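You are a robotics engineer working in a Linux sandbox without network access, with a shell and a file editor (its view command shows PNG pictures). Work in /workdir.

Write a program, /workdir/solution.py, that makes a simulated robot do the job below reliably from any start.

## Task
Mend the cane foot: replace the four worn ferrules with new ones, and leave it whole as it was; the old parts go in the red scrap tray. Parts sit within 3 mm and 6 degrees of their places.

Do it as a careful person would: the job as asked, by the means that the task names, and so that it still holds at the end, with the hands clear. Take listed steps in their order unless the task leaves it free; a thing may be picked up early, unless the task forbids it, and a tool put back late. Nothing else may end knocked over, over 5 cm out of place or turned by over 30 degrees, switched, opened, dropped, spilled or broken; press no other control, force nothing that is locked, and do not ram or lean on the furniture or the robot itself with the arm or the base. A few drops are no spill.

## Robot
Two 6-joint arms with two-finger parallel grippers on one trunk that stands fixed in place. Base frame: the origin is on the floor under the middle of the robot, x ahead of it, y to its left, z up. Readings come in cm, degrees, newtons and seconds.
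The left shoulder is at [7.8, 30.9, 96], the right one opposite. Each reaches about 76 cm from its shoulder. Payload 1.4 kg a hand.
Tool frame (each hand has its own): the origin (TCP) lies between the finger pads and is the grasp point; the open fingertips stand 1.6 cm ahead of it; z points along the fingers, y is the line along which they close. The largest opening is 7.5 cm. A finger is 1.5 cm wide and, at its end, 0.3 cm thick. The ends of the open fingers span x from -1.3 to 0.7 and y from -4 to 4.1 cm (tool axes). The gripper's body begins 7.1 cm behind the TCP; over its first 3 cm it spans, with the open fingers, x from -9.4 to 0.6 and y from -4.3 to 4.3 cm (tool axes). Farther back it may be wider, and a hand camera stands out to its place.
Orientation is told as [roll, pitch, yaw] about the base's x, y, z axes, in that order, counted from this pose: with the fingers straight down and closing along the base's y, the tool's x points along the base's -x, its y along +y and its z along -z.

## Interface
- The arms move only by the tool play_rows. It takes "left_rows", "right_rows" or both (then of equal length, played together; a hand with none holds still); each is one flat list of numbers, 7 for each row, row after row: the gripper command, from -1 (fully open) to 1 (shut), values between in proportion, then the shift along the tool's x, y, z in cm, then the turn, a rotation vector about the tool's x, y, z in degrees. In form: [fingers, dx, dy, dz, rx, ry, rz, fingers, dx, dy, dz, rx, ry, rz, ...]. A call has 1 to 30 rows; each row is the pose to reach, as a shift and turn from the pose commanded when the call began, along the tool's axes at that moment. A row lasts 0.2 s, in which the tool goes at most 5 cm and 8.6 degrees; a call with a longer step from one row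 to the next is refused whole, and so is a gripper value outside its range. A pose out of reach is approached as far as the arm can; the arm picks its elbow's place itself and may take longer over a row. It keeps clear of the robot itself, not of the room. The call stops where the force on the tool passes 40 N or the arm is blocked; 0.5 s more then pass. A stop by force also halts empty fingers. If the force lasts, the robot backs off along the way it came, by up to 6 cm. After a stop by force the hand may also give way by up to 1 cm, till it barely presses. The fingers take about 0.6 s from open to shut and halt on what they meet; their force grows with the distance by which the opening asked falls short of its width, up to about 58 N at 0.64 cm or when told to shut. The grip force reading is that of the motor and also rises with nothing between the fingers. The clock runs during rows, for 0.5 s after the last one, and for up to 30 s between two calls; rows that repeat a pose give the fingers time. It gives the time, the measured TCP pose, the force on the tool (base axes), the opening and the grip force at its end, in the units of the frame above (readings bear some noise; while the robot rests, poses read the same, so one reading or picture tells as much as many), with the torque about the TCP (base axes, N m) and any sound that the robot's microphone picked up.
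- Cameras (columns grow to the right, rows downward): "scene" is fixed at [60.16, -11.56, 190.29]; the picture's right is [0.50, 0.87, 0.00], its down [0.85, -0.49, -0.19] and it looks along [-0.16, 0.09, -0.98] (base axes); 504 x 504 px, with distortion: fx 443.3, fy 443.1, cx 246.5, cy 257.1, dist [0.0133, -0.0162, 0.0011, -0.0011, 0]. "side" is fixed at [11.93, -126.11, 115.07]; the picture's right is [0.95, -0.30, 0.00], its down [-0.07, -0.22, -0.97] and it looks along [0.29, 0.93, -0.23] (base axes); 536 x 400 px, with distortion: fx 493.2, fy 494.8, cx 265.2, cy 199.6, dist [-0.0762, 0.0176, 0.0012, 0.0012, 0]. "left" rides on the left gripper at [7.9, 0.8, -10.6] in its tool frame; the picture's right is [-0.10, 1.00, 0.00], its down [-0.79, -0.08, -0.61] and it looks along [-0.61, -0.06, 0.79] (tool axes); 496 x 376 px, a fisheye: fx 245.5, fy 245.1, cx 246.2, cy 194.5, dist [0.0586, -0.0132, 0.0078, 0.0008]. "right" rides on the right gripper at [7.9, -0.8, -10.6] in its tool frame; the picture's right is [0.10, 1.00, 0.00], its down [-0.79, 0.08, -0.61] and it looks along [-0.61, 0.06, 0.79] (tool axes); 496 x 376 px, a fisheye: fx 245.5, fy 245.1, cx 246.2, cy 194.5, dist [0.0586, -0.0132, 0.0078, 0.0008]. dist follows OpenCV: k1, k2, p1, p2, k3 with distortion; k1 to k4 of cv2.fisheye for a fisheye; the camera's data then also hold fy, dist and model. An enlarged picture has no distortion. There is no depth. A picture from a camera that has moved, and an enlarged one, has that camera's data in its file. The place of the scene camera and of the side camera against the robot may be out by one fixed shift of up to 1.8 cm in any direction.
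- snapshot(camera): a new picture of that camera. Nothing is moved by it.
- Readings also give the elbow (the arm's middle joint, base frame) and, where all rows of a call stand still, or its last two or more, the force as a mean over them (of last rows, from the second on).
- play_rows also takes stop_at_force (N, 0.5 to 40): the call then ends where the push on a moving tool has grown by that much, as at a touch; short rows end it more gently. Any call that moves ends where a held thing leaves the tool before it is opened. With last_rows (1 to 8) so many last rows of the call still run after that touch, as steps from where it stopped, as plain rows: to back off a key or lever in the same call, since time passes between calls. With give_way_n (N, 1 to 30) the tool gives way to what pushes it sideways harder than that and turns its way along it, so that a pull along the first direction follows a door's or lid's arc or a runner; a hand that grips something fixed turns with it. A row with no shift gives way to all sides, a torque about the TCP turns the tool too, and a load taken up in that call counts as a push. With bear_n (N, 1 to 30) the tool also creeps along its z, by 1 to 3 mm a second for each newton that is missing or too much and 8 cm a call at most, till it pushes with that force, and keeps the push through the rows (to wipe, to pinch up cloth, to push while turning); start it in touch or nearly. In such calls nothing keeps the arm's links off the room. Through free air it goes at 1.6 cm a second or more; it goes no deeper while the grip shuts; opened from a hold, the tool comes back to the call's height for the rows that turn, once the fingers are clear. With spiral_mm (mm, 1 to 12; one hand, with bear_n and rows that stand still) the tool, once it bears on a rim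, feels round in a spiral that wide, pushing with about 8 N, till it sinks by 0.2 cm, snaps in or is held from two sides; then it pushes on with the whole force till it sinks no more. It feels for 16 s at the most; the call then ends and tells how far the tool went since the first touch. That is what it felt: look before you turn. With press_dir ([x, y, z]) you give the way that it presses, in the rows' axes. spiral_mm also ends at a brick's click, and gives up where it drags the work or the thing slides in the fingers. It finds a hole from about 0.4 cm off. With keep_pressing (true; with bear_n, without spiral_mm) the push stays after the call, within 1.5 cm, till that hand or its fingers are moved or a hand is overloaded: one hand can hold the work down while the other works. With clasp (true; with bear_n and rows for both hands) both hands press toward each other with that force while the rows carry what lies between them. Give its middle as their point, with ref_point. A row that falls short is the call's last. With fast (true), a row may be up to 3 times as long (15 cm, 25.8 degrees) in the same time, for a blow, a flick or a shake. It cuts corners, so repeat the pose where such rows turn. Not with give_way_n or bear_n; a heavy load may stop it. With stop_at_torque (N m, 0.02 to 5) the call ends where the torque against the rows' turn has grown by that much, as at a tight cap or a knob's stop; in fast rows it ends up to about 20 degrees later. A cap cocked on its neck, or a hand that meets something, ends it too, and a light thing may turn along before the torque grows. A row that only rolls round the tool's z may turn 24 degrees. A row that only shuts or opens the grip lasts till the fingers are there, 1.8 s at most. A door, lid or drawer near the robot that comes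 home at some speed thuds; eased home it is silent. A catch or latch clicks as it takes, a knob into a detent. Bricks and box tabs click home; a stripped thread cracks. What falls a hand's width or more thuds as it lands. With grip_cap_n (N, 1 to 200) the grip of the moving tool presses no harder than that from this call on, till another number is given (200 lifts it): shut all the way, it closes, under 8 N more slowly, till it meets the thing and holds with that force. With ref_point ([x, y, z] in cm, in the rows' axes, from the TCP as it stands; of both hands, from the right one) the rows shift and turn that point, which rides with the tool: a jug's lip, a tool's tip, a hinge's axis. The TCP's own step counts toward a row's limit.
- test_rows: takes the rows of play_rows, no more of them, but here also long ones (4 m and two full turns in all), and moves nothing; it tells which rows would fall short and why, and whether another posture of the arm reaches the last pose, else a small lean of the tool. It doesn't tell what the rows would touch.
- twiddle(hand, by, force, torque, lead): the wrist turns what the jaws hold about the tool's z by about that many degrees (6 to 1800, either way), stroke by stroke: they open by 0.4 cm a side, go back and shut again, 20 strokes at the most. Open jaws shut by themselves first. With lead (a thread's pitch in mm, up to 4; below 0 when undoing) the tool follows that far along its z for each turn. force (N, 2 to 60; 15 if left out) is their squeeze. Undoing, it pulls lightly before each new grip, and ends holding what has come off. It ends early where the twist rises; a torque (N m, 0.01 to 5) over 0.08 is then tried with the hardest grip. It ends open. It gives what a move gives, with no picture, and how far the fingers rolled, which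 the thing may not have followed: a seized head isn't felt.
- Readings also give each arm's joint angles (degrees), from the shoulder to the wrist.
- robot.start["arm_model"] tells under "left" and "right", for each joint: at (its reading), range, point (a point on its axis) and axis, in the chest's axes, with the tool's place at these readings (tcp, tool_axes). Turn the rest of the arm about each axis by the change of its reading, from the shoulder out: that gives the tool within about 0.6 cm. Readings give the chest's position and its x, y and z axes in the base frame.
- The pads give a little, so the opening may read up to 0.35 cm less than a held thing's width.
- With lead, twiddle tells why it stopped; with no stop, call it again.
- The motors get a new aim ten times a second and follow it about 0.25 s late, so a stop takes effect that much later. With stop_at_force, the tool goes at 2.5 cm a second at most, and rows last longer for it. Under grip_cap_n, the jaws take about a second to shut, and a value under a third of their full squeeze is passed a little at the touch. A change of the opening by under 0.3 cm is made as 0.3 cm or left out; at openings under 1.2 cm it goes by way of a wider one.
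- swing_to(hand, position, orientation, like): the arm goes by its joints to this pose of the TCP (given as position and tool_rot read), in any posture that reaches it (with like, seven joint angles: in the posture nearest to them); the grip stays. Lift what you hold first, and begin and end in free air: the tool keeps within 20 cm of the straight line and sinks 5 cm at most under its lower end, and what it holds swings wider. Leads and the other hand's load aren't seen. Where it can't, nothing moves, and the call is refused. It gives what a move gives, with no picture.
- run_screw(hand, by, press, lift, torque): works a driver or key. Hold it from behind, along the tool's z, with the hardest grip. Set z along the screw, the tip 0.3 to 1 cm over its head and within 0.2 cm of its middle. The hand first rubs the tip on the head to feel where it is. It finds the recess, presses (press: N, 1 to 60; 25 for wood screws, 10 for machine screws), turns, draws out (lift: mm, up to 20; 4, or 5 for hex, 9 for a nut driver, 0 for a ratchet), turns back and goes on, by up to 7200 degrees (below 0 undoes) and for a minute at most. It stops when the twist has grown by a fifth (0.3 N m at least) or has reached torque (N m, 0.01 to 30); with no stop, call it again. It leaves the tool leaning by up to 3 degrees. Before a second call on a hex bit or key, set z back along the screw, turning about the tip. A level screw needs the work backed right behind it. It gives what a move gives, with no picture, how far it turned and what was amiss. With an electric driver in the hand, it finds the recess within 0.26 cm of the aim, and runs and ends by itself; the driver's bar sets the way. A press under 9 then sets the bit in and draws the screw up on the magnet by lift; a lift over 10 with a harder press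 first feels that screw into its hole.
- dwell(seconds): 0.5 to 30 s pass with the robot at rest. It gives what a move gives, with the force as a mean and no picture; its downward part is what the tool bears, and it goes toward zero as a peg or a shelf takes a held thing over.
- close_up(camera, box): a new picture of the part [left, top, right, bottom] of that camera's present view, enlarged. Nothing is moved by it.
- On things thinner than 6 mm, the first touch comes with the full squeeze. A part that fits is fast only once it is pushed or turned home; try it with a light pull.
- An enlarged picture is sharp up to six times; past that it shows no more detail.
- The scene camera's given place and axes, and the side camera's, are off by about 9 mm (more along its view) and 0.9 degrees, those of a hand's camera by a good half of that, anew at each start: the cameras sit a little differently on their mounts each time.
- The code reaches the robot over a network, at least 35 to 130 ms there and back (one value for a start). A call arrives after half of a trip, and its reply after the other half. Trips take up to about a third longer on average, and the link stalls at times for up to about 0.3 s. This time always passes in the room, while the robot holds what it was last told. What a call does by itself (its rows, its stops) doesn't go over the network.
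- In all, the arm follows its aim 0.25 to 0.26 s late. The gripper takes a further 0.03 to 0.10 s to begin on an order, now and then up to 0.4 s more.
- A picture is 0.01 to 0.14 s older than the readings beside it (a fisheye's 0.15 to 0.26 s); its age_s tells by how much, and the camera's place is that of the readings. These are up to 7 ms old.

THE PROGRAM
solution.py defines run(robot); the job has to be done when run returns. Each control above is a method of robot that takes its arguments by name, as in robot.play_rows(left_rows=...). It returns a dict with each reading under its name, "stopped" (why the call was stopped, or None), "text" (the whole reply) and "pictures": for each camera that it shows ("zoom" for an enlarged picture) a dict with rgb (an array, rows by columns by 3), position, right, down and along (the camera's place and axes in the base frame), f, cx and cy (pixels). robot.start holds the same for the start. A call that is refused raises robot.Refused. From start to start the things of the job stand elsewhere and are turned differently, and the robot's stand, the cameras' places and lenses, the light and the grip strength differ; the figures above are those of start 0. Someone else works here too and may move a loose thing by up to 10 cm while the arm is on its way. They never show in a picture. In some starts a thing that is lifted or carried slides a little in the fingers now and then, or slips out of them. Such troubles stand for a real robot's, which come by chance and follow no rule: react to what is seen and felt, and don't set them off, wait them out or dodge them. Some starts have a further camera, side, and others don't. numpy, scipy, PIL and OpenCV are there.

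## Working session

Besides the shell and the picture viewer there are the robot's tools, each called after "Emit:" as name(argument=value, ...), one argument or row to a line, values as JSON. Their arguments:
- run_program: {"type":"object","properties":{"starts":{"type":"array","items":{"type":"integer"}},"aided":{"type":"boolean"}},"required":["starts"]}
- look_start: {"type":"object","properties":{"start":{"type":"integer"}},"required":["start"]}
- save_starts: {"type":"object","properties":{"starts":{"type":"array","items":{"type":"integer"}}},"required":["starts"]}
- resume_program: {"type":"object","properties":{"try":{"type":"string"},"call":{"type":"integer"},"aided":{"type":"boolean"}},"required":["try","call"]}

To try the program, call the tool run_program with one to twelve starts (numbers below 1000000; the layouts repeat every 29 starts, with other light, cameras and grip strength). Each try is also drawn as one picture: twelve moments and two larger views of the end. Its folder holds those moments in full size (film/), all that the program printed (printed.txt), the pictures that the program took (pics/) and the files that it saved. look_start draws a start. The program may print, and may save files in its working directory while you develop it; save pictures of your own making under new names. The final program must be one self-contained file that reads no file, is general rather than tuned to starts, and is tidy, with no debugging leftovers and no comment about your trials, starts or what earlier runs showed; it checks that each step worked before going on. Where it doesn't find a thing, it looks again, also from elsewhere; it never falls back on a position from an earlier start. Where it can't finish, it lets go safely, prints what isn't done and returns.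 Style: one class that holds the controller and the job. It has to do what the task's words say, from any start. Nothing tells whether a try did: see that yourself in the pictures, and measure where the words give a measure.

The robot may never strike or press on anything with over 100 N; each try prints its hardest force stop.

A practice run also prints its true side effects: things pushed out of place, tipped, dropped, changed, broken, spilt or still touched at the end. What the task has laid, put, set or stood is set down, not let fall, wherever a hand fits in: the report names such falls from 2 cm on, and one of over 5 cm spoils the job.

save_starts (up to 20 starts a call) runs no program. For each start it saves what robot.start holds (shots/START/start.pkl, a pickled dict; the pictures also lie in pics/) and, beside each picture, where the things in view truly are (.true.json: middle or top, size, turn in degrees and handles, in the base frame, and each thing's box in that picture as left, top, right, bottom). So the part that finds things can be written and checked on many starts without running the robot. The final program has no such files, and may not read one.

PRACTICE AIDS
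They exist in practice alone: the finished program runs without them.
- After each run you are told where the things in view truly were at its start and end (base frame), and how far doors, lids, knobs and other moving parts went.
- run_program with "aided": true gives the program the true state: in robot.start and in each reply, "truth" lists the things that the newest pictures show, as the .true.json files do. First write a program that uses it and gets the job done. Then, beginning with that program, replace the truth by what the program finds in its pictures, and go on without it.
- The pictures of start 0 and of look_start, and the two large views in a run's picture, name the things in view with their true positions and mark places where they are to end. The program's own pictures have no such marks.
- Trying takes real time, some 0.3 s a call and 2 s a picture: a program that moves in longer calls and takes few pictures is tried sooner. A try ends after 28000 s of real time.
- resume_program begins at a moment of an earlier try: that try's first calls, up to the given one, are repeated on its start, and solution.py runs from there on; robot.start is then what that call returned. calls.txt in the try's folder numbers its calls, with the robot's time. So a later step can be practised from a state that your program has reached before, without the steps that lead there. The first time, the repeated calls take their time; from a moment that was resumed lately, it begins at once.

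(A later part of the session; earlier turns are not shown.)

```bash
cd /workdir; mkdir -p dev; cat > dev/sum.py <<'E'
import json,pickle,glob,numpy as np
from PIL import Image
for s in range(40):
    d=pickle.load(open(f'shots/{s}/start.pkl','rb'))
    th={}
    for f in glob.glob(f'shots/{s}/pics/*.true.json'):
        for t in json.load(open(f))['things']:
            th[(t['name'],tuple(t.get('centre',t.get('top'))))]=t
    print('==',s,list(d['pictures']),d['chest position'],d['left_position'],d['right_position'], d['pictures']['scene']['position'], d['pictures']['scene']['rgb'].shape,d['pictures']['scene']['f'],d['pictures']['left']['f'],d['pictures']['left']['rgb'].shape)
    for k in sorted(th):
        t=th[k]; print('   ',k[0],k[1],t['size'],t['yaw'],t.get('tilt'),t.get('foot_top_z'))
E
python3 dev/sum.py | head -230
```

```text
== 0 ['scene', 'right', 'left', 'side'] [-0.02, 0.0, 96.01] [27.89, 44.08, 101.7] [24.65, -48.39, 102.27] [ 60.16 -11.56 190.29] (504, 504, 3) 443.3 245.5 (376, 496, 3)
    new ferrule (41.2, 43.3, 75.4) [3.2, 3.2, 4.0] 124.0 82 [73.3, 77.5]
    new ferrule (47.9, 19.8, 75.4) [3.2, 3.2, 4.0] 174.0 82 [73.0, 77.8]
    new ferrule (51.4, 45.6, 75.4) [3.2, 3.2, 4.0] 38.0 82 [73.0, 77.8]
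    new ferrule (60.8, -2.0, 75.4) [3.2, 3.2, 4.0] -102.0 82 [73.3, 77.5]
    peg board (48.9, 34.3, 75.3) [12.5, 12.5, 2.6] -91.0 0 [74.0, 76.6]
    red scrap tray (53.0, -44.5, 74.4) [14.0, 19.0] -90.0 None None
    scrap tray (53.0, -44.5, 75.7) [15.0, 20.0, 3.5] -90.0 0 [74.0, 77.5]
    worn ferrule (42.5, -31.5, 84.4) [3.2, 3.2, 4.0] -90.0 0 [82.4, 86.4]
    worn ferrule (42.5, -14.5, 84.4) [3.2, 3.2, 4.0] -90.0 0 [82.4, 86.4]
    worn ferrule (54.5, -31.5, 84.4) [3.2, 3.2, 4.0] -90.0 0 [82.4, 86.4]
    worn ferrule (54.5, -14.5, 84.4) [3.2, 3.2, 4.0] -90.0 0 [82.4, 86.4]
== 1 ['scene', 'right', 'left', 'side'] [0.0, 0.0, 96.01] [28.49, 17.65, 101.85] [27.65, -44.31, 101.53] [ 50.08  13.34 191.45] (504, 504, 3) 390.6 245.5 (376, 496, 3)
    new ferrule (42.3, 17.0, 75.4) [3.2, 3.2, 4.0] -179.0 82 [73.0, 77.8]
    new ferrule (44.5, 47.8, 76.1) [3.2, 3.2, 4.0] 104.0 112 [73.9, 78.4]
    new ferrule (51.6, 19.8, 75.4) [3.2, 3.2, 4.0] -137.0 82 [73.0, 77.8]
    new ferrule (53.4, 54.0, 75.4) [3.2, 3.2, 4.0] 108.0 82 [72.9, 77.9]
    peg board (52.4, 42.8, 75.3) [12.5, 12.5, 2.6] -71.0 0 [74.0, 76.6]
    red scrap tray (58.4, -27.1, 74.4) [14.0, 19.0] -76.0 None None
    scrap tray (58.4, -27.1, 75.7) [15.0, 20.0, 3.5] -76.0 0 [74.0, 77.5]
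    worn ferrule (42.5, -21.5, 84.4) [3.2, 3.2, 4.0] -90.0 0 [82.4, 86.4]
    worn ferrule (42.5, -4.5, 84.4) [3.2, 3.2, 4.0] -90.0 0 [82.4, 86.4]
    worn ferrule (54.5, -21.5, 84.4) [3.2, 3.2, 4.0] -90.0 0 [82.4, 86.4]
    worn ferrule (54.5, -4.5, 84.4) [3.2, 3.2, 4.0] -90.0 0 [82.4, 86.4]
== 2 ['scene', 'right', 'left', 'side'] [-0.0, -0.0, 95.99] [28.15, 43.56, 101.67] [24.13, -48.74, 101.69] [ 22.43  -6.53 190.3 ] (504, 504, 3) 385.9 245.5 (376, 496, 3)
    new ferrule (44.4, 21.5, 75.4) [3.2, 3.2, 4.0] 133.0 82 [73.3, 77.5]
    new ferrule (45.6, 43.8, 75.4) [3.2, 3.2, 4.0] 39.0 82 [73.0, 77.8]
    new ferrule (49.9, 21.8, 75.4) [3.2, 3.2, 4.0] -118.0 82 [73.0, 77.8]
    new ferrule (54.9, 5.7, 75.4) [3.2, 3.2, 4.0] -139.0 82 [73.3, 77.5]
    peg board (50.0, 32.0, 75.3) [12.5, 12.5, 2.6] -90.0 0 [74.0, 76.6]
    red scrap tray (55.7, -40.3, 74.4) [14.0, 19.0] 102.0 None None
    scrap tray (55.7, -40.3, 75.7) [15.0, 20.0, 3.5] 102.0 0 [74.0, 77.5]
    worn ferrule (42.5, -31.5, 84.4) [3.2, 3.2, 4.0] -90.0 0 [82.4, 86.4]
    worn ferrule (42.5, -14.5, 84.4) [3.2, 3.2, 4.0] -90.0 0 [82.4, 86.4]
    worn ferrule (54.5, -31.5, 84.4) [3.2, 3.2, 4.0] -90.0 0 [82.4, 86.4]
    worn ferrule (54.5, -14.5, 84.4) [3.2, 3.2, 4.0] -90.0 0 [82.4, 86.4]
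== 3 ['scene', 'right', 'left', 'side'] [-0.01, 0.02, 96.01] [30.63, 29.76, 101.74] [30.99, -24.3, 101.91] [ 22.77 -28.43 184.74] (504, 504, 3) 522.1 245.5 (376, 496, 3)
    new ferrule (41.2, 3.0, 75.4) [3.2, 3.2, 4.0] -164.0 82 [73.6, 77.3]
    new ferrule (56.1, 9.9, 75.4) [3.2, 3.2, 4.0] 79.0 81 [73.1, 77.7]
    new ferrule (59.6, 38.6, 75.4) [3.2, 3.2, 4.0] 94.0 82 [73.0, 77.8]
    new ferrule (66.9, 26.0, 75.4) [3.2, 3.2, 4.0] 29.0 81 [73.5, 77.3]
    peg board (49.6, 27.6, 75.3) [12.5, 12.5, 2.6] -89.0 0 [74.0, 76.6]
    red scrap tray (53.0, -44.5, 74.4) [14.0, 19.0] -90.0 None None
    scrap tray (53.0, -44.5, 75.7) [15.0, 20.0, 3.5] -90.0 0 [74.0, 77.5]
    worn ferrule (42.5, -31.5, 84.4) [3.2, 3.2, 4.0] -90.0 0 [82.4, 86.4]
    worn ferrule (42.5, -14.5, 84.4) [3.2, 3.2, 4.0] -90.0 0 [82.4, 86.4]
    worn ferrule (54.5, -31.5, 84.4) [3.2, 3.2, 4.0] -90.0 0 [82.4, 86.4]
    worn ferrule (54.5, -14.5, 84.4) [3.2, 3.2, 4.0] -90.0 0 [82.4, 86.4]
== 4 ['scene', 'right', 'left', 'side'] [-0.0, 0.02, 95.99] [28.92, 36.51, 101.86] [39.71, -30.33, 88.23] [ 32.63 -12.62 185.54] (504, 504, 3) 529.4 245.5 (376, 496, 3)
    cane leaflet (66.1, 53.9, 87.3) [42.0, 19.3, 26.5] -46.0 0 [74.0, 100.5]
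    new ferrule (8.9, 57.0, 76.0) [3.2, 3.2, 4.0] 89.0 59 [73.2, 78.9]
    new ferrule (22.0, 45.8, 75.4) [3.2, 3.2, 4.0] -53.0 81 [73.1, 77.7]
    new ferrule (23.6, 62.5, 75.4) [3.2, 3.2, 4.0] -174.0 82 [73.0, 77.8]
    new ferrule (28.9, 29.8, 75.4) [3.2, 3.2, 4.0] -102.0 82 [73.3, 77.5]
    peg board (15.0, 52.3, 75.3) [12.5, 12.5, 2.6] -41.0 0 [74.0, 76.6]
    red scrap tray (56.1, 31.7, 74.4) [14.0, 19.0] -115.0 None None
    scrap tray (56.1, 31.7, 75.7) [15.0, 20.0, 3.5] -115.0 0 [74.0, 77.5]
    worn ferrule (40.3, 19.8, 84.4) [3.2, 3.2, 4.0] -45.0 0 [82.4, 86.4]
    worn ferrule (48.8, 28.3, 84.4) [3.2, 3.2, 4.0] -45.0 0 [82.4, 86.4]
    worn ferrule (52.3, 7.8, 84.4) [3.2, 3.2, 4.0] -45.0 0 [82.4, 86.4]
    worn ferrule (60.8, 16.3, 84.4) [3.2, 3.2, 4.0] -45.0 0 [82.4, 86.4]
== 5 ['scene', 'right', 'left', 'side'] [-0.01, -0.01, 95.98] [26.01, 46.54, 101.68] [30.31, -13.81, 101.93] [ 30.37  -7.47 185.26] (504, 504, 3) 433.5 245.5 (376, 496, 3)
    new ferrule (42.4, 20.1, 75.4) [3.2, 3.2, 4.0] 160.0 81 [73.1, 77.7]
    new ferrule (49.2, 17.6, 75.4) [3.2, 3.2, 4.0] -150.0 82 [73.0, 77.8]
    new ferrule (49.3, 30.5, 75.4) [3.2, 3.2, 4.0] -10.0 82 [73.6, 77.3]
    new ferrule (61.1, 38.4, 75.4) [3.2, 3.2, 4.0] -115.0 82 [73.3, 77.5]
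    peg board (50.0, 42.0, 75.3) [12.5, 12.5, 2.6] -90.0 0 [74.0, 76.6]
    red scrap tray (53.0, -34.5, 74.4) [14.0, 19.0] -90.0 None None
    scrap tray (53.0, -34.5, 75.7) [15.0, 20.0, 3.5] -90.0 0 [74.0, 77.5]
    worn ferrule (42.5, -21.5, 84.4) [3.2, 3.2, 4.0] -90.0 0 [82.4, 86.4]
    worn ferrule (42.5, -4.5, 84.4) [3.2, 3.2, 4.0] -90.0 0 [82.4, 86.4]
    worn ferrule (54.5, -21.5, 84.4) [3.2, 3.2, 4.0] -90.0 0 [82.4, 86.4]
    worn ferrule (54.5, -4.5, 84.4) [3.2, 3.2, 4.0] -90.0 0 [82.4, 86.4]
== 6 ['scene', 'right', 'left', 'side'] [-0.0, 0.0, 95.99] [27.72, 43.92, 101.79] [28.66, -16.91, 101.95] [ 56.05   0.2  190.17] (504, 504, 3) 385.0 245.5 (376, 496, 3)
    new ferrule (49.0, 36.2, 75.4) [3.2, 3.2, 4.0] -82.0 82 [73.0, 77.8]
    new ferrule (49.3, 43.7, 75.4) [3.2, 3.2, 4.0] -47.0 82 [73.6, 77.3]
    new ferrule (49.7, 23.7, 75.4) [3.2, 3.2, 4.0] -102.0 82 [73.0, 77.8]
    new ferrule (51.8, 0.0, 75.4) [3.2, 3.2, 4.0] -128.0 82 [73.3, 77.5]
    peg board (58.9, 31.6, 75.3) [12.5, 12.5, 2.6] -97.0 0 [74.0, 76.6]
    red scrap tray (61.7, -37.8, 74.4) [14.0, 19.0] 1.0 None None
    worn ferrule (42.5, -31.5, 84.4) [3.2, 3.2, 4.0] -90.0 0 [82.4, 86.4]
    worn ferrule (42.5, -14.5, 84.4) [3.2, 3.2, 4.0] -90.0 0 [82.4, 86.4]
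    worn ferrule (54.5, -31.5, 84.4) [3.2, 3.2, 4.0] -90.0 0 [82.4, 86.4]
    worn ferrule (54.5, -14.5, 84.4) [3.2, 3.2, 4.0] -90.0 0 [82.4, 86.4]
== 7 ['scene', 'right', 'left', 'side'] [-0.02, -0.0, 95.99] [30.63, 29.7, 101.66] [31.73, -23.43, 101.92] [ 56.15 -11.77 184.8 ] (504, 504, 3) 482.8 245.5 (376, 496, 3)
    new ferrule (40.2, 34.6, 75.4) [3.2, 3.2, 4.0] 163.0 81 [73.1, 77.7]
    new ferrule (41.9, 22.7, 75.4) [3.2, 3.2, 4.0] 72.0 82 [73.0, 77.8]
    new ferrule (53.0, 1.6, 75.4) [3.2, 3.2, 4.0] -106.0 82 [73.0, 77.8]
    new ferrule (60.0, 16.1, 75.4) [3.2, 3.2, 4.0] -49.0 82 [73.3, 77.5]
    peg board (50.0, 32.0, 75.3) [12.5, 12.5, 2.6] -90.0 0 [74.0, 76.6]
    red scrap tray (53.0, -44.5, 74.4) [14.0, 19.0] -90.0 None None
    scrap tray (53.0, -44.5, 75.7) [15.0, 20.0, 3.5] -90.0 0 [74.0, 77.5]
    worn ferrule (42.5, -31.5, 84.4) [3.2, 3.2, 4.0] -90.0 0 [82.4, 86.4]
    worn ferrule (42.5, -14.5, 84.4) [3.2, 3.2, 4.0] -90.0 0 [82.4, 86.4]
    worn ferrule (54.5, -31.5, 84.4) [3.2, 3.2, 4.0] -90.0 0 [82.4, 86.4]
    worn ferrule (54.5, -14.5, 84.4) [3.2, 3.2, 4.0] -90.0 0 [82.4, 86.4]
== 8 ['scene', 'right', 'left', 'side'] [-0.01, -0.0, 96.01] [28.79, 42.52, 101.62] [32.04, -22.92, 101.95] [ 25.1  -21.22 185.13] (504, 504, 3) 482.1 245.5 (376, 496, 3)
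    new ferrule (44.2, 2.9, 75.4) [3.2, 3.2, 4.0] 116.0 82 [73.3, 77.5]
    new ferrule (49.3, 19.0, 75.4) [3.2, 3.2, 4.0] 87.0 82 [73.3, 77.5]
    new ferrule (59.8, 38.5, 75.4) [3.2, 3.2, 4.0] 158.0 82 [73.0, 77.8]
    new ferrule (60.9, 11.4, 75.4) [3.2, 3.2, 4.0] 102.0 81 [73.1, 77.7]
    peg board (50.0, 32.0, 75.3) [12.5, 12.5, 2.6] -90.0 0 [74.0, 76.6]
    red scrap tray (53.0, -44.5, 74.4) [14.0, 19.0] -90.0 None None
    scrap tray (53.0, -44.5, 75.7) [15.0, 20.0, 3.5] -90.0 0 [74.0, 77.5]
    worn ferrule (42.5, -31.5, 84.4) [3.2, 3.2, 4.0] -90.0 0 [82.4, 86.4]
    worn ferrule (42.5, -14.5, 84.4) [3.2, 3.2, 4.0] -90.0 0 [82.4, 86.4]
    worn ferrule (54.5, -31.5, 84.4) [3.2, 3.2, 4.0] -90.0 0 [82.4, 86.4]
    worn ferrule (54.5, -14.5, 84.4) [3.2, 3.2, 4.0] -90.0 0 [82.4, 86.4]
== 9 ['scene', 'right', 'left', 'side'] [0.0, -0.01, 95.99] [28.41, 43.25, 101.82] [32.11, -22.9, 101.93] [ 24.29  17.58 182.61] (504, 504, 3) 460.5 245.5 (376, 496, 3)
    new ferrule (47.3, 19.7, 75.4) [3.2, 3.2, 4.0] 76.0 82 [73.3, 77.5]
    new ferrule (52.1, 22.3, 75.4) [3.2, 3.2, 4.0] 177.0 82 [73.0, 77.8]
    new ferrule (53.7, 6.3, 75.4) [3.2, 3.2, 4.0] 174.0 81 [73.1, 77.7]
    new ferrule (58.5, 32.3, 76.6) [3.2, 3.2, 4.0] -92.0 82 [74.8, 78.5]
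    red scrap tray (60.3, -38.1, 74.4) [14.0, 19.0] 65.0 None None
    scrap tray (60.3, -38.1, 75.7) [15.0, 20.0, 3.5] 65.0 0 [74.0, 77.5]
    worn ferrule (42.5, -31.5, 84.4) [3.2, 3.2, 4.0] -90.0 0 [82.4, 86.4]
    worn ferrule (42.5, -14.5, 84.4) [3.2, 3.2, 4.0] -90.0 0 [82.4, 86.4]
    worn ferrule (54.5, -31.5, 84.4) [3.2, 3.2, 4.0] -90.0 0 [82.4, 86.4]
    worn ferrule (54.5, -14.5, 84.4) [3.2, 3.2, 4.0] -90.0 0 [82.4, 86.4]
== 10 ['scene', 'right', 'left', 'side'] [0.0, 0.02, 96.01] [26.6, 45.83, 101.59] [29.84, -14.78, 101.94] [ 79.52   1.03 182.14] (504, 504, 3) 426.0 245.5 (376, 496, 3)
    new ferrule (41.3, 26.4, 75.4) [3.2, 3.2, 4.0] -121.0 82 [73.0, 77.8]
    new ferrule (54.9, 11.9, 75.4) [3.2, 3.2, 4.0] 84.0 82 [73.0, 77.8]
    new ferrule (55.5, 27.6, 75.4) [3.2, 3.2, 4.0] -180.0 81 [73.1, 77.7]
    new ferrule (59.8, 45.7, 75.4) [3.2, 3.2, 4.0] 66.0 82 [73.0, 77.8]
    peg board (50.2, 40.9, 75.3) [12.5, 12.5, 2.6] -108.0 0 [74.0, 76.6]
    red scrap tray (55.7, -33.0, 74.4) [14.0, 19.0] -79.0 None None
    scrap tray (55.7, -33.0, 75.7) [15.0, 20.0, 3.5] -79.0 0 [74.0, 77.5]
    worn ferrule (42.5, -26.5, 84.4) [3.2, 3.2, 4.0] -90.0 0 [82.4, 86.4]
    worn ferrule (42.5, -9.5, 84.4) [3.2, 3.2, 4.0] -90.0 0 [82.4, 86.4]
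    worn ferrule (54.5, -26.5, 84.4) [3.2, 3.2, 4.0] -90.0 0 [82.4, 86.4]
    worn ferrule (54.5, -9.5, 84.4) [3.2, 3.2, 4.0] -90.0 0 [82.4, 86.4]
== 11 ['scene', 'right', 'left', 'side'] [0.01, 0.01, 95.99] [30.65, 30.4, 101.62] [15.66, -53.76, 101.85] [  7.23  -6.67 186.68] (504, 504, 3) 406.8 245.5 (376, 496, 3)
    new ferrule (35.5, -17.8, 75.4) [3.2, 3.2, 4.0] -87.0 82 [73.3, 77.5]
    new ferrule (45.8, 19.5, 75.4) [3.2, 3.2, 4.0] 73.0 82 [73.3, 77.5]
    new ferrule (47.1, 2.8, 76.6) [3.2, 3.2, 4.0] 99.0 82 [74.8, 78.5]
    new ferrule (58.4, 4.1, 75.4) [3.2, 3.2, 4.0] 112.0 81 [73.2, 77.7]
    peg board (47.0, 5.8, 75.3) [12.5, 12.5, 2.6] -82.0 0 [74.0, 76.6]
    red scrap tray (48.0, -69.5, 74.4) [14.0, 19.0] -90.0 None None
    scrap tray (48.0, -69.5, 75.7) [15.0, 20.0, 3.5] -90.0 0 [74.0, 77.5]
    worn ferrule (37.5, -56.5, 84.4) [3.2, 3.2, 4.0] -90.0 0 [82.4, 86.4]
    worn ferrule (37.5, -39.5, 84.4) [3.2, 3.2, 4.0] -90.0 0 [82.4, 86.4]
    worn ferrule (49.5, -56.5, 84.4) [3.2, 3.2, 4.0] -90.0 0 [82.4, 86.4]
    worn ferrule (49.5, -39.5, 84.4) [3.2, 3.2, 4.0] -90.0 0 [82.4, 86.4]
== 12 ['scene', 'right', 'left', 'side'] [0.0, -0.01, 95.99] [26.49, 5.86, 102.13] [27.85, -18.11, 101.84] [ 28.09 -31.87 182.77] (504, 504, 3) 538.4 245.5 (376, 496, 3)
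    new ferrule (44.4, 44.6, 75.4) [3.2, 3.2, 4.0] 148.0 82 [73.3, 77.5]
    new ferrule (46.1, 23.8, 76.0) [3.2, 3.2, 4.0] -128.0 180 [74.0, 78.0]
    new ferrule (47.0, 4.4, 75.4) [3.2, 3.2, 4.0] -73.0 82 [73.0, 77.8]
    new ferrule (63.8, 3.3, 75.4) [3.2, 3.2, 4.0] -136.0 82 [73.3, 77.5]
    peg board (53.5, 29.1, 75.3) [12.5, 12.5, 2.6] -59.0 0 [74.0, 76.6]
    red scrap tray (57.9, -40.0, 74.4) [14.0, 19.0] -114.0 None None
    worn ferrule (42.5, -31.5, 84.4) [3.2, 3.2, 4.0] -90.0 0 [82.4, 86.4]
    worn ferrule (42.5, -14.5, 84.4) [3.2, 3.2, 4.0] -90.0 0 [82.4, 86.4]
    worn ferrule (54.5, -31.5, 84.4) [3.2, 3.2, 4.0] -90.0 0 [82.4, 86.4]
    worn ferrule (54.5, -14.5, 84.4) [3.2, 3.2, 4.0] -90.0 0 [82.4, 86.4]
== 13 ['scene', 'right', 'left', 'side'] [0.0, 0.0, 95.99] [28.91, 42.04, 101.67] [27.73, -18.28, 101.91] [ 34.57 -33.33 182.65] (504, 504, 3) 463.0 245.5 (376, 496, 3)
    new ferrule (45.4, 25.7, 75.4) [3.2, 3.2, 4.0] 58.0 81 [73.1, 77.7]
    new ferrule (51.1, 3.0, 75.4) [3.2, 3.2, 4.0] -137.0 82 [73.3, 77.5]
    new ferrule (53.8, 22.7, 75.4) [3.2, 3.2, 4.0] 117.0 82 [73.3, 77.5]
    new ferrule (61.4, 5.5, 75.4) [3.2, 3.2, 4.0] 8.0 82 [73.6, 77.3]
    peg board (49.2, 34.5, 75.3) [12.5, 12.5, 2.6] -81.0 0 [74.0, 76.6]
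    red scrap tray (56.5, -39.1, 74.4) [14.0, 19.0] -45.0 None None
    scrap tray (56.5, -39.1, 75.7) [15.0, 20.0, 3.5] -45.0 0 [74.0, 77.5]
    worn ferrule (42.5, -31.5, 84.4) [3.2, 3.2, 4.0] -90.0 0 [82.4, 86.4]
    worn ferrule (42.5, -14.5, 84.4) [3.2, 3.2, 4.0] -90.0 0 [82.4, 86.4]
    worn ferrule (54.5, -31.5, 84.4) [3.2, 3.2, 4.0] -90.0 0 [82.4, 86.4]
    worn ferrule (54.5, -14.5, 84.4) [3.2, 3.2, 4.0] -90.0 0 [82.4, 86.4]
== 14 ['scene', 'right', 'left', 'side'] [-0.01, 0.0, 96.01] [26.43, 5.54, 102.07] [28.94, -16.3, 101.92] [ 72.55   9.29 183.88] (504, 504, 3) 483.8 245.5 (376, 496, 3)
    new ferrule (44.3, 20.2, 75.4) [3.2, 3.2, 4.0] 70.0 82 [73.3, 77.5]
    new ferrule (45.8, 2.0, 75.4) [3.2, 3.2, 4.0] -75.0 82 [73.0, 77.8]
    new ferrule (47.8, 7.5, 75.4) [3.2, 3.2, 4.0] -103.0 82 [73.3, 77.5]
    new ferrule (61.6, 36.4, 75.4) [3.2, 3.2, 4.0] 140.0 82 [73.0, 77.8]
    peg board (50.0, 32.0, 75.3) [12.5, 12.5, 2.6] -90.0 0 [74.0, 76.6]
    red scrap tray (53.0, -44.5, 74.4) [14.0, 19.0] -90.0 None None
    worn ferrule (42.5, -31.5, 84.4) [3.2, 3.2, 4.0] -90.0 0 [82.4, 86.4]
    worn ferrule (42.5, -14.5, 84.4) [3.2, 3.2, 4.0] -90.0 0 [82.4, 86.4]
    worn ferrule (54.5, -31.5, 84.4) [3.2, 3.2, 4.0] -90.0 0 [82.4, 86.4]
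    worn ferrule (54.5, -14.5, 84.4) [3.2, 3.2, 4.0] -90.0 0 [82.4, 86.4]
== 15 ['scene', 'right', 'left', 'side'] [0.02, 0.0, 95.99] [27.23, 34.65, 101.85] [39.72, -30.4, 88.31] [ 41.02 -15.31 183.73] (504, 504, 3) 553.2 245.5 (376, 496, 3)
    cane leaflet (61.2, 51.7, 87.3) [42.0, 19.3, 26.5] -25.0 0 [74.0, 100.5]
    new ferrule (13.0, 64.7, 75.4) [3.2, 3.2, 4.0] 92.0 82 [73.0, 77.8]
    new ferrule (26.6, 25.9, 75.4) [3.2, 3.2, 4.0] -136.0 81 [73.1, 77.8]
    new ferrule (29.6, 39.7, 75.4) [3.2, 3.2, 4.0] 131.0 82 [73.0, 77.8]
    new ferrule (36.7, 22.4, 75.4) [3.2, 3.2, 4.0] -140.0 82 [73.3, 77.5]
    peg board (12.7, 50.9, 75.3) [12.5, 12.5, 2.6] -45.0 0 [74.0, 76.6]
    red scrap tray (68.9, -1.1, 74.4) [14.0, 19.0] -45.0 None None
    scrap tray (68.9, -1.1, 75.7) [15.0, 20.0, 3.5] -45.0 0 [74.0, 77.5]
    worn ferrule (40.3, 12.7, 84.4) [3.2, 3.2, 4.0] -45.0 0 [82.4, 86.4]
    worn ferrule (48.8, 21.2, 84.4) [3.2, 3.2, 4.0] -45.0 0 [82.4, 86.4]
    worn ferrule (52.3, 0.7, 84.4) [3.2, 3.2, 4.0] -45.0 0 [82.4, 86.4]
    worn ferrule (60.8, 9.2, 84.4) [3.2, 3.2, 4.0] -45.0 0 [82.4, 86.4]
== 16 ['scene', 'right', 'left', 'side'] [0.0, 0.0, 96.0] [27.13, 44.57, 101.57] [24.91, -47.55, 101.58] [ 19.43   6.62 184.26] (504, 504, 3) 438.4 245.5 (376, 496, 3)
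    new ferrule (41.2, 18.4, 75.4) [3.2, 3.2, 4.0] -106.0 82 [73.0, 77.8]
    new ferrule (48.6, 31.1, 76.6) [3.2, 3.2, 4.0] 115.0 82 [74.8, 78.5]
    new ferrule (51.2, 14.6, 75.4) [3.2, 3.2, 4.0] 64.0 81 [73.1, 77.7]
    new ferrule (54.5, 17.8, 75.4) [3.2, 3.2, 4.0] 130.0 82 [73.3, 77.5]
    peg board (54.5, 31.4, 75.3) [12.5, 12.5, 2.6] -73.0 0 [74.0, 76.6]
    red scrap tray (61.0, -33.1, 74.4) [14.0, 19.0] -79.0 None None
    worn ferrule (42.5, -26.5, 84.4) [3.2, 3.2, 4.0] -90.0 0 [82.4, 86.4]
    worn ferrule (42.5, -9.5, 84.4) [3.2, 3.2, 4.0] -90.0 0 [82.4, 86.4]
    worn ferrule (54.5, -26.5, 84.4) [3.2, 3.2, 4.0] -90.0 0 [82.4, 86.4]
    worn ferrule (54.5, -9.5, 84.4) [3.2, 3.2, 4.0] -90.0 0 [82.4, 86.4]
== 17 ['scene', 'right', 'left', 'side'] [0.01, -0.02, 96.01] [27.15, 44.8, 101.53] [25.22, -47.64, 101.68] [ 18.2  -13.23 184.46] (504, 504, 3) 389.9 245.5 (376, 496, 3)
    new ferrule (42.8, 20.9, 75.4) [3.2, 3.2, 4.0] 58.0 82 [73.3, 77.5]
    new ferrule (44.8, 43.2, 75.4) [3.2, 3.2, 4.0] 132.0 82 [73.3, 77.5]
    new ferrule (51.1, 18.7, 75.4) [3.2, 3.2, 4.0] 168.0 82 [73.3, 77.5]
    new ferrule (52.8, 45.1, 75.4) [3.2, 3.2, 4.0] 165.0 82 [73.0, 77.8]
    peg board (48.9, 32.4, 75.3) [12.5, 12.5, 2.6] -70.0 0 [74.0, 76.6]
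    red scrap tray (59.2, -39.1, 74.4) [14.0, 19.0] 86.0 None None
    scrap tray (59.2, -39.1, 75.7) [15.0, 20.0, 3.5] 86.0 0 [74.0, 77.5]
    worn ferrule (42.5, -31.5, 84.4) [3.2, 3.2, 4.0] -90.0 0 [82.4, 86.4]
    worn ferrule (42.5, -14.5, 84.4) [3.2, 3.2, 4.0] -90.0 0 [82.4, 86.4]
    worn ferrule (54.5, -31.5, 84.4) [3.2, 3.2, 4.0] -90.0 0 [82.4, 86.4]
    worn ferrule (54.5, -14.5, 84.4) [3.2, 3.2, 4.0] -90.0 0 [82.4, 86.4]
== 18 ['scene', 'right', 'left', 'side'] [0.01, -0.0, 95.99] [27.73, 44.45, 101.78] [24.68, -47.86, 101.63] [ 17.41  21.17 181.99] (504, 504, 3) 516.9 245.5 (376, 496, 3)
    new ferrule (42.7, 41.3, 75.4) [3.2, 3.2, 4.0] -139.0 82 [73.0, 77.8]
    new ferrule (53.1, 18.0, 76.0) [3.2, 3.2, 4.0] -104.0 180 [74.0, 78.0]
    new ferrule (55.3, 14.6, 75.4) [3.2, 3.2, 4.0] 133.0 82 [73.3, 77.5]
    new ferrule (61.9, 33.2, 75.4) [3.2, 3.2, 4.0] -164.0 82 [73.3, 77.5]
    peg board (49.6, 27.8, 75.3) [12.5, 12.5, 2.6] -98.0 0 [74.0, 76.6]
    red scrap tray (56.2, -40.2, 74.4) [14.0, 19.0] 35.0 None None
    scrap tray (56.2, -40.2, 75.7) [15.0, 20.0, 3.5] 35.0 0 [74.0, 77.5]
    worn ferrule (42.5, -31.5, 84.4) [3.2, 3.2, 4.0] -90.0 0 [82.4, 86.4]
    worn ferrule (42.5, -14.5, 84.4) [3.2, 3.2, 4.0] -90.0 0 [82.4, 86.4]
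    worn ferrule (54.5, -31.5, 84.4) [3.2, 3.2, 4.0] -90.0 0 [82.4, 86.4]
    worn ferrule (54.5, -14.5, 84.4) [3.2, 3.2, 4.0] -90.0 0 [82.4, 86.4]
== 19 ['scene', 'right', 'left', 'side'] [-0.0, -0.01, 95.99] [27.25, 44.88, 101.57] [25.32, -47.75, 102.27] [ 10.36  -5.38 219.55] (504, 504, 3) 543.9 245.5 (376, 496, 3)
    new ferrule (41.1, 20.4, 75.4) [3.2, 3.2, 4.0] 131.0 82 [73.3, 77.5]
    new ferrule (47.3, 44.2, 75.4) [3.2, 3.2, 4.0] 150.0 81 [73.1, 77.7]
    new ferrule (57.2, 38.0, 75.4) [3.2, 3.2, 4.0] 25.0 82 [72.9, 77.9]
    new ferrule (62.2, 24.9, 75.4) [3.2, 3.2, 4.0] 108.0 82 [73.3, 77.5]Traceback (most recent call last):
  File "/workdir/dev/sum.py", line 11, in <module>
    t=th[k]; print('   ',k[0],k[1],t['size'],t['yaw'],t.get('tilt'),t.get('foot_top_z'))
             ~~~~~^^^^^^^^^^^^^^^^^^^^^^^^^^^^^^^^^^^^^^^^^^^^^^^^^^^^^^^^^^^^^^^^^^^^^^
BrokenPipeError: [Errno 32] Broken pipe
```

```bash
cd /workdir; cat > dev/mont.py <<'E'
import sys
from PIL import Image
def mont(files,out,cols,scale=1.0):
    ims=[Image.open(f).convert('RGB') for f in files]
    ims=[i.resize((int(i.width*scale),int(i.height*scale)),Image.LANCZOS) for i in ims]
    w=max(i.width for i in ims);h=max(i.height for i in ims)
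    rows=(len(ims)+cols-1)//cols
    M=Image.new('RGB',(w*cols,h*rows))
    for k,i in enumerate(ims): M.paste(i,(k%cols*w,k//cols*h))
    M.save(out)
if __name__=='__main__':
    mont(sys.argv[4:],sys.argv[1],int(sys.argv[2]),float(sys.argv[3]))
E
python3 dev/mont.py dev/m1.png 4 1 shots/{0..11}/pics/000_scene.png; python3 dev/mont.py dev/m2.png 4 1 shots/{12..23}/pics/000_scene.png;  python3 dev/mont.py dev/m3.png 4 1 shots/{24..35}/pics/000_scene.png
```

```text
(no output)
```

View /workdir/dev/m1.png

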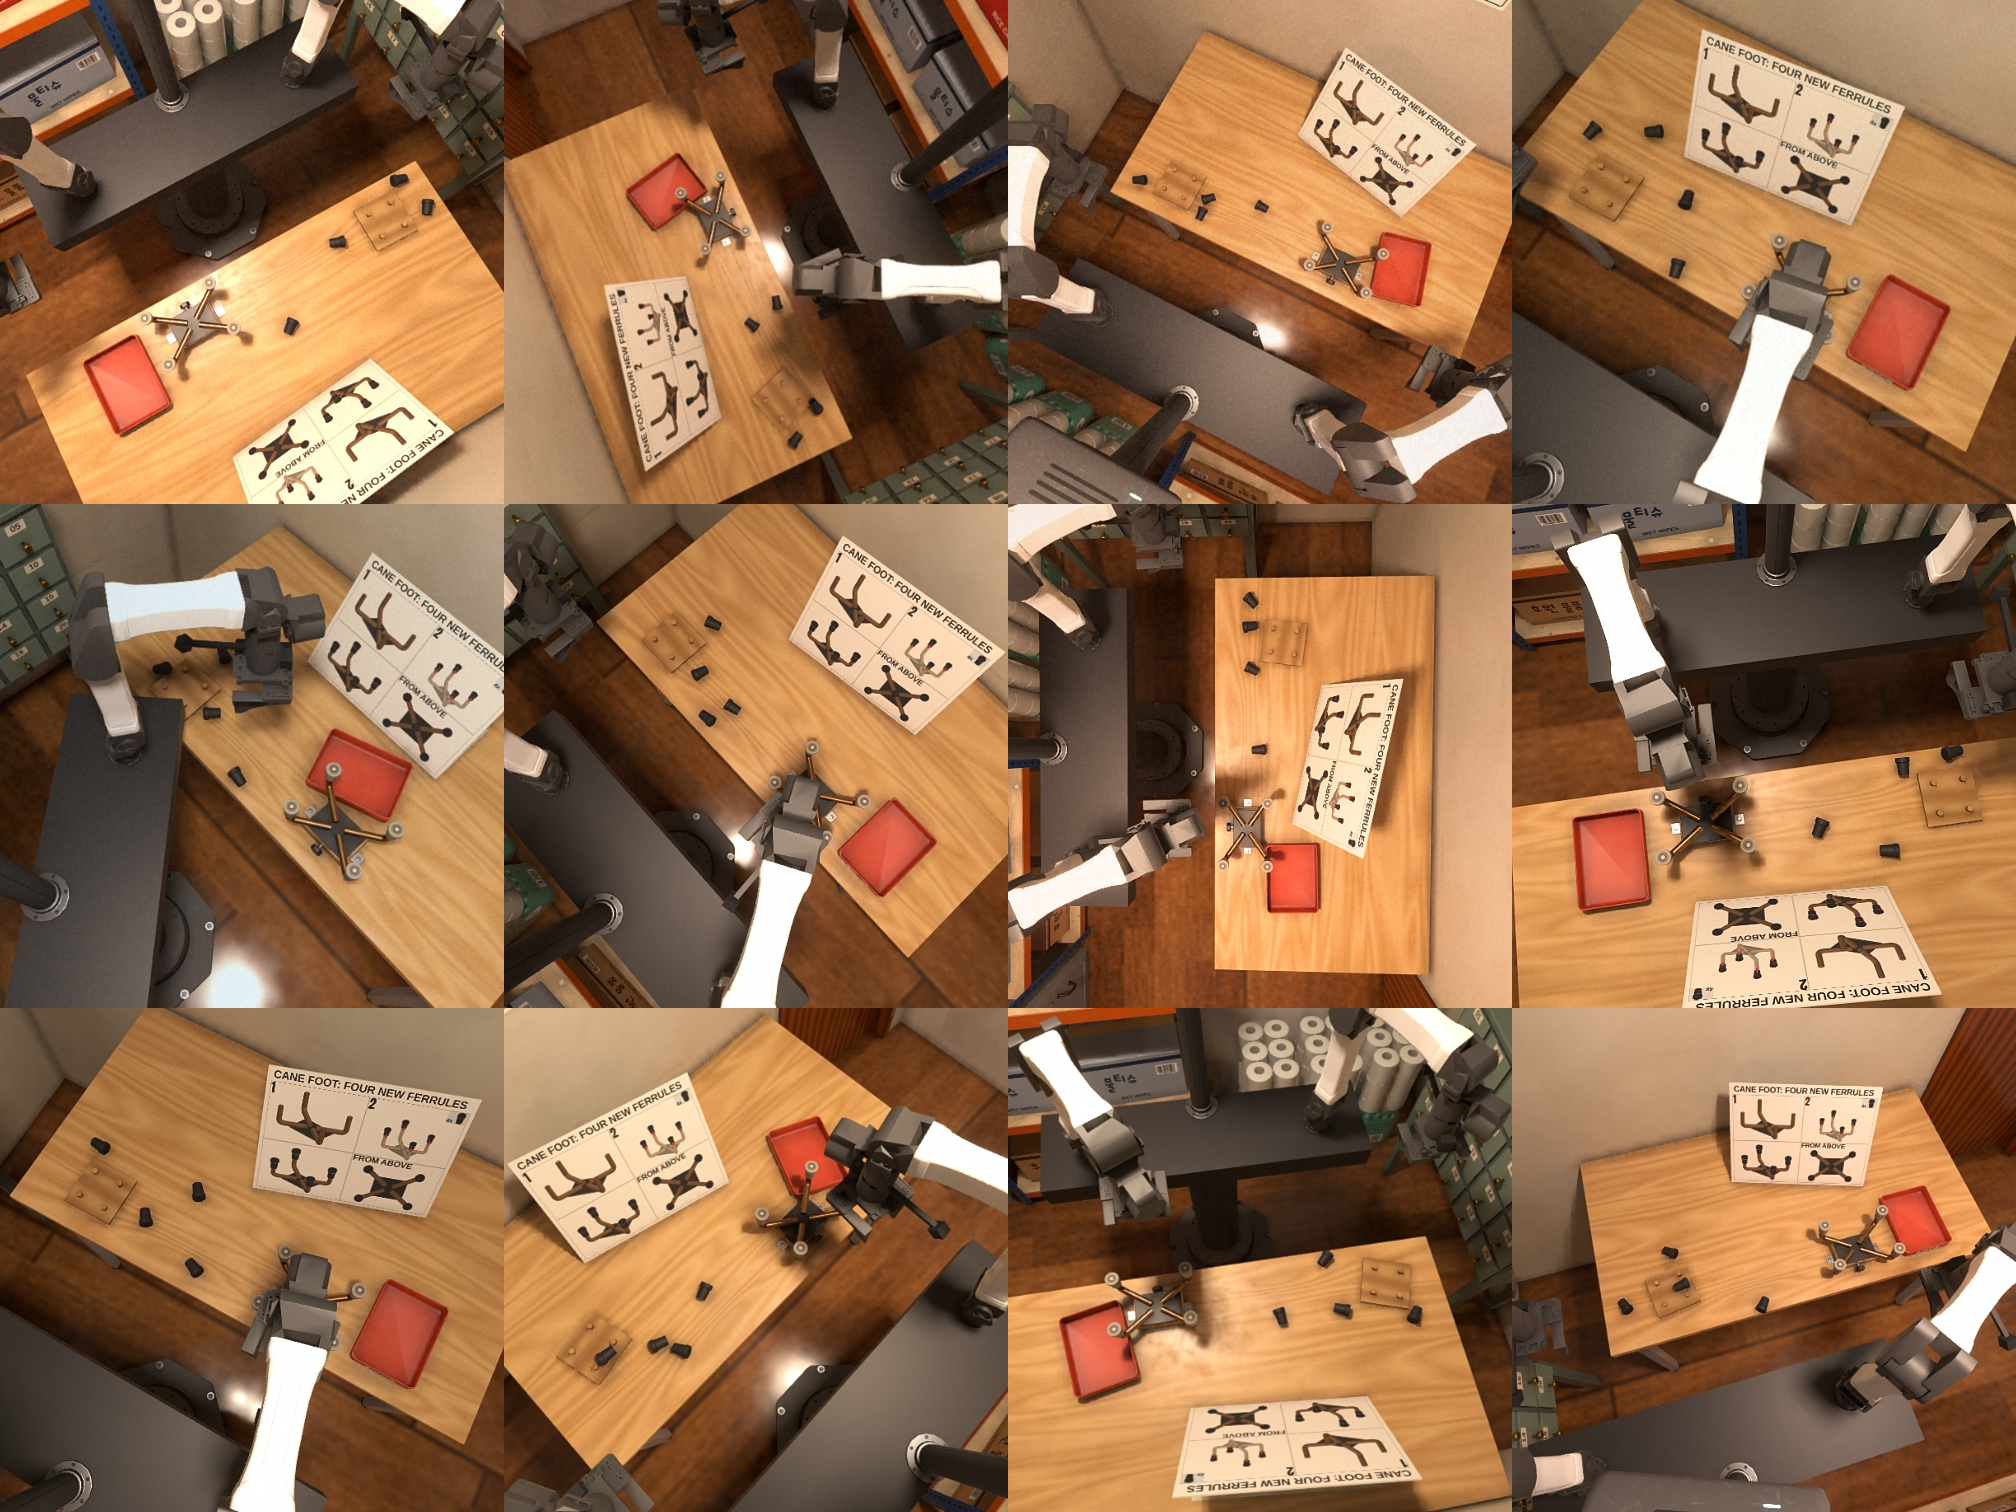

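```bash
cd /workdir; cat > dev/sum.py <<'E'
import json,pickle,glob,numpy as np,sys
def truth(s):
    th={}
    for f in glob.glob(f'/workdir/shots/{s}/pics/*.true.json'):
        for t in json.load(open(f))['things']:
            th[(t['name'],tuple(t.get('centre',t.get('top'))))]=t
    return [th[k] for k in sorted(th)]
if __name__=='__main__':
  for s in range(int(sys.argv[1]),int(sys.argv[2])):
    d=pickle.load(open(f'shots/{s}/start.pkl','rb'))
    T=truth(s)
    w=[t for t in T if t['name']=='worn ferrule']
    print(s,'side' in d['pictures'],'cane',np.mean([t['centre'] for t in w],0).round(1),len(w),w[0]['yaw'],'tray',[(t['top'],t['yaw']) for t in T if t['name']=='red scrap tray'],'peg',[t['centre'][:2] for t in T if t['name']=='peg board'])
    print('     ',[(*t['centre'],t['tilt']) for t in T if t['name']=='new ferrule'], [t['name'] for t in T if t['name'] not in('new ferrule','worn ferrule','red scrap tray','scrap tray','peg board')])
E
python3 dev/sum.py 19 34
```

```text
19 True cane [ 48.5 -23.   84.4] 4 -90.0 tray [([53.8, -41.5, 74.4], -104.0)] peg [[49.2, 32.8]]
      [(41.1, 20.4, 75.4, 82), (47.3, 44.2, 75.4, 81), (57.2, 38.0, 75.4, 82), (62.2, 24.9, 75.4, 82)] []
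20 True cane [ 48.5 -23.   84.4] 4 -90.0 tray [([53.0, -44.5, 74.4], -90.0)] peg [[50.2, 29.9]]
      [(39.9, -1.5, 75.4, 82), (55.0, 42.5, 75.4, 82), (57.1, 12.8, 75.4, 82), (57.6, 16.7, 75.4, 82)] []
21 True cane [ 43.5 -13.   84.4] 4 -90.0 tray [([48.9, -30.7, 74.4], 23.0)] peg [[45.0, 42.0]]
      [(42.8, 30.0, 75.4, 82), (43.3, 53.7, 75.4, 82), (48.1, 16.2, 75.4, 82), (55.5, 26.8, 75.4, 82)] []
22 True cane [ 48.5 -23.   84.4] 4 -90.0 tray [([63.1, -35.6, 74.4], -176.0)] peg [[50.0, 32.0]]
      [(46.8, 42.8, 75.4, 82), (52.9, 9.4, 75.4, 82), (53.6, 18.9, 75.4, 82), (63.0, 24.1, 75.4, 82)] []
23 True cane [ 48.5 -23.   84.4] 4 -90.0 tray [([53.0, -44.5, 74.4], -90.0)] peg [[50.0, 32.0]]
      [(41.9, 42.7, 75.4, 82), (45.7, 13.7, 75.4, 82), (57.4, 17.1, 75.4, 82), (63.0, 4.0, 75.4, 82)] []
24 True cane [ 48.5 -23.   84.4] 4 -90.0 tray [([53.0, -44.5, 74.4], -90.0)] peg [[59.1, 31.1]]
      [(40.7, 35.7, 75.4, 82), (48.4, 41.1, 75.4, 82), (60.5, 26.6, 76.6, 81), (66.8, 24.6, 75.4, 82)] []
25 True cane [ 48.5 -18.   84.4] 4 -90.0 tray [([53.0, -39.5, 74.4], -90.0)] peg [[55.3, 30.9]]
      [(43.3, 48.8, 75.4, 81), (44.5, 29.1, 75.4, 81), (52.7, 17.9, 75.4, 82), (53.5, 9.3, 75.4, 82)] []
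26 True cane [ 43.5 -18.   84.4] 4 -90.0 tray [([48.0, -39.5, 74.4], -90.0)] peg [[50.9, 36.7]]
      [(46.4, 11.3, 75.4, 81), (50.6, 41.7, 76.6, 82), (52.9, 17.4, 75.4, 82), (56.3, 24.0, 75.4, 82)] []
27 True cane [ 48.5 -23.   84.4] 4 -90.0 tray [([62.0, -31.4, 74.4], -175.0)] peg [[52.2, 31.4]]
      [(40.4, 31.7, 75.4, 82), (50.3, 39.6, 76.0, 107), (51.8, 9.5, 75.4, 82), (59.0, 12.9, 75.4, 81)] []
28 True cane [ 43.5 -48.   84.4] 4 -90.0 tray [([48.0, -69.5, 74.4], -90.0)] peg [[47.7, 5.5]]
      [(36.8, -17.5, 75.4, 82), (48.4, -22.3, 75.4, 82), (50.4, -7.6, 75.4, 82), (58.4, 18.4, 75.4, 82)] []
29 True cane [ 48.5 -23.   84.4] 4 -90.0 tray [([53.0, -44.5, 74.4], -90.0)] peg [[48.9, 34.3]]
      [(41.2, 43.3, 75.4, 82), (47.9, 19.8, 75.4, 82), (51.4, 45.6, 75.4, 82), (60.8, -2.0, 75.4, 82)] []
30 True cane [ 48.5 -13.   84.4] 4 -90.0 tray [([58.4, -27.1, 74.4], -76.0)] peg [[52.4, 42.8]]
      [(42.3, 17.0, 75.4, 82), (44.5, 47.8, 76.1, 112), (51.6, 19.8, 75.4, 82), (53.4, 54.0, 75.4, 82)] []
31 True cane [ 48.5 -23.   84.4] 4 -90.0 tray [([55.7, -40.3, 74.4], 102.0)] peg [[50.0, 32.0]]
      [(44.4, 21.5, 75.4, 82), (45.6, 43.8, 75.4, 82), (49.9, 21.8, 75.4, 82), (54.9, 5.7, 75.4, 82)] []
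32 True cane [ 48.5 -23.   84.4] 4 -90.0 tray [([53.0, -44.5, 74.4], -90.0)] peg [[49.6, 27.6]]
      [(41.2, 3.0, 75.4, 82), (56.1, 9.9, 75.4, 81), (59.6, 38.6, 75.4, 82), (66.9, 26.0, 75.4, 81)] []
33 True cane [50.6 18.  84.4] 4 -45.0 tray [([56.1, 31.7, 74.4], -115.0)] peg [[15.0, 52.3]]
      [(8.9, 57.0, 76.0, 59), (22.0, 45.8, 75.4, 81), (23.6, 62.5, 75.4, 82), (28.9, 29.8, 75.4, 82)] []
```

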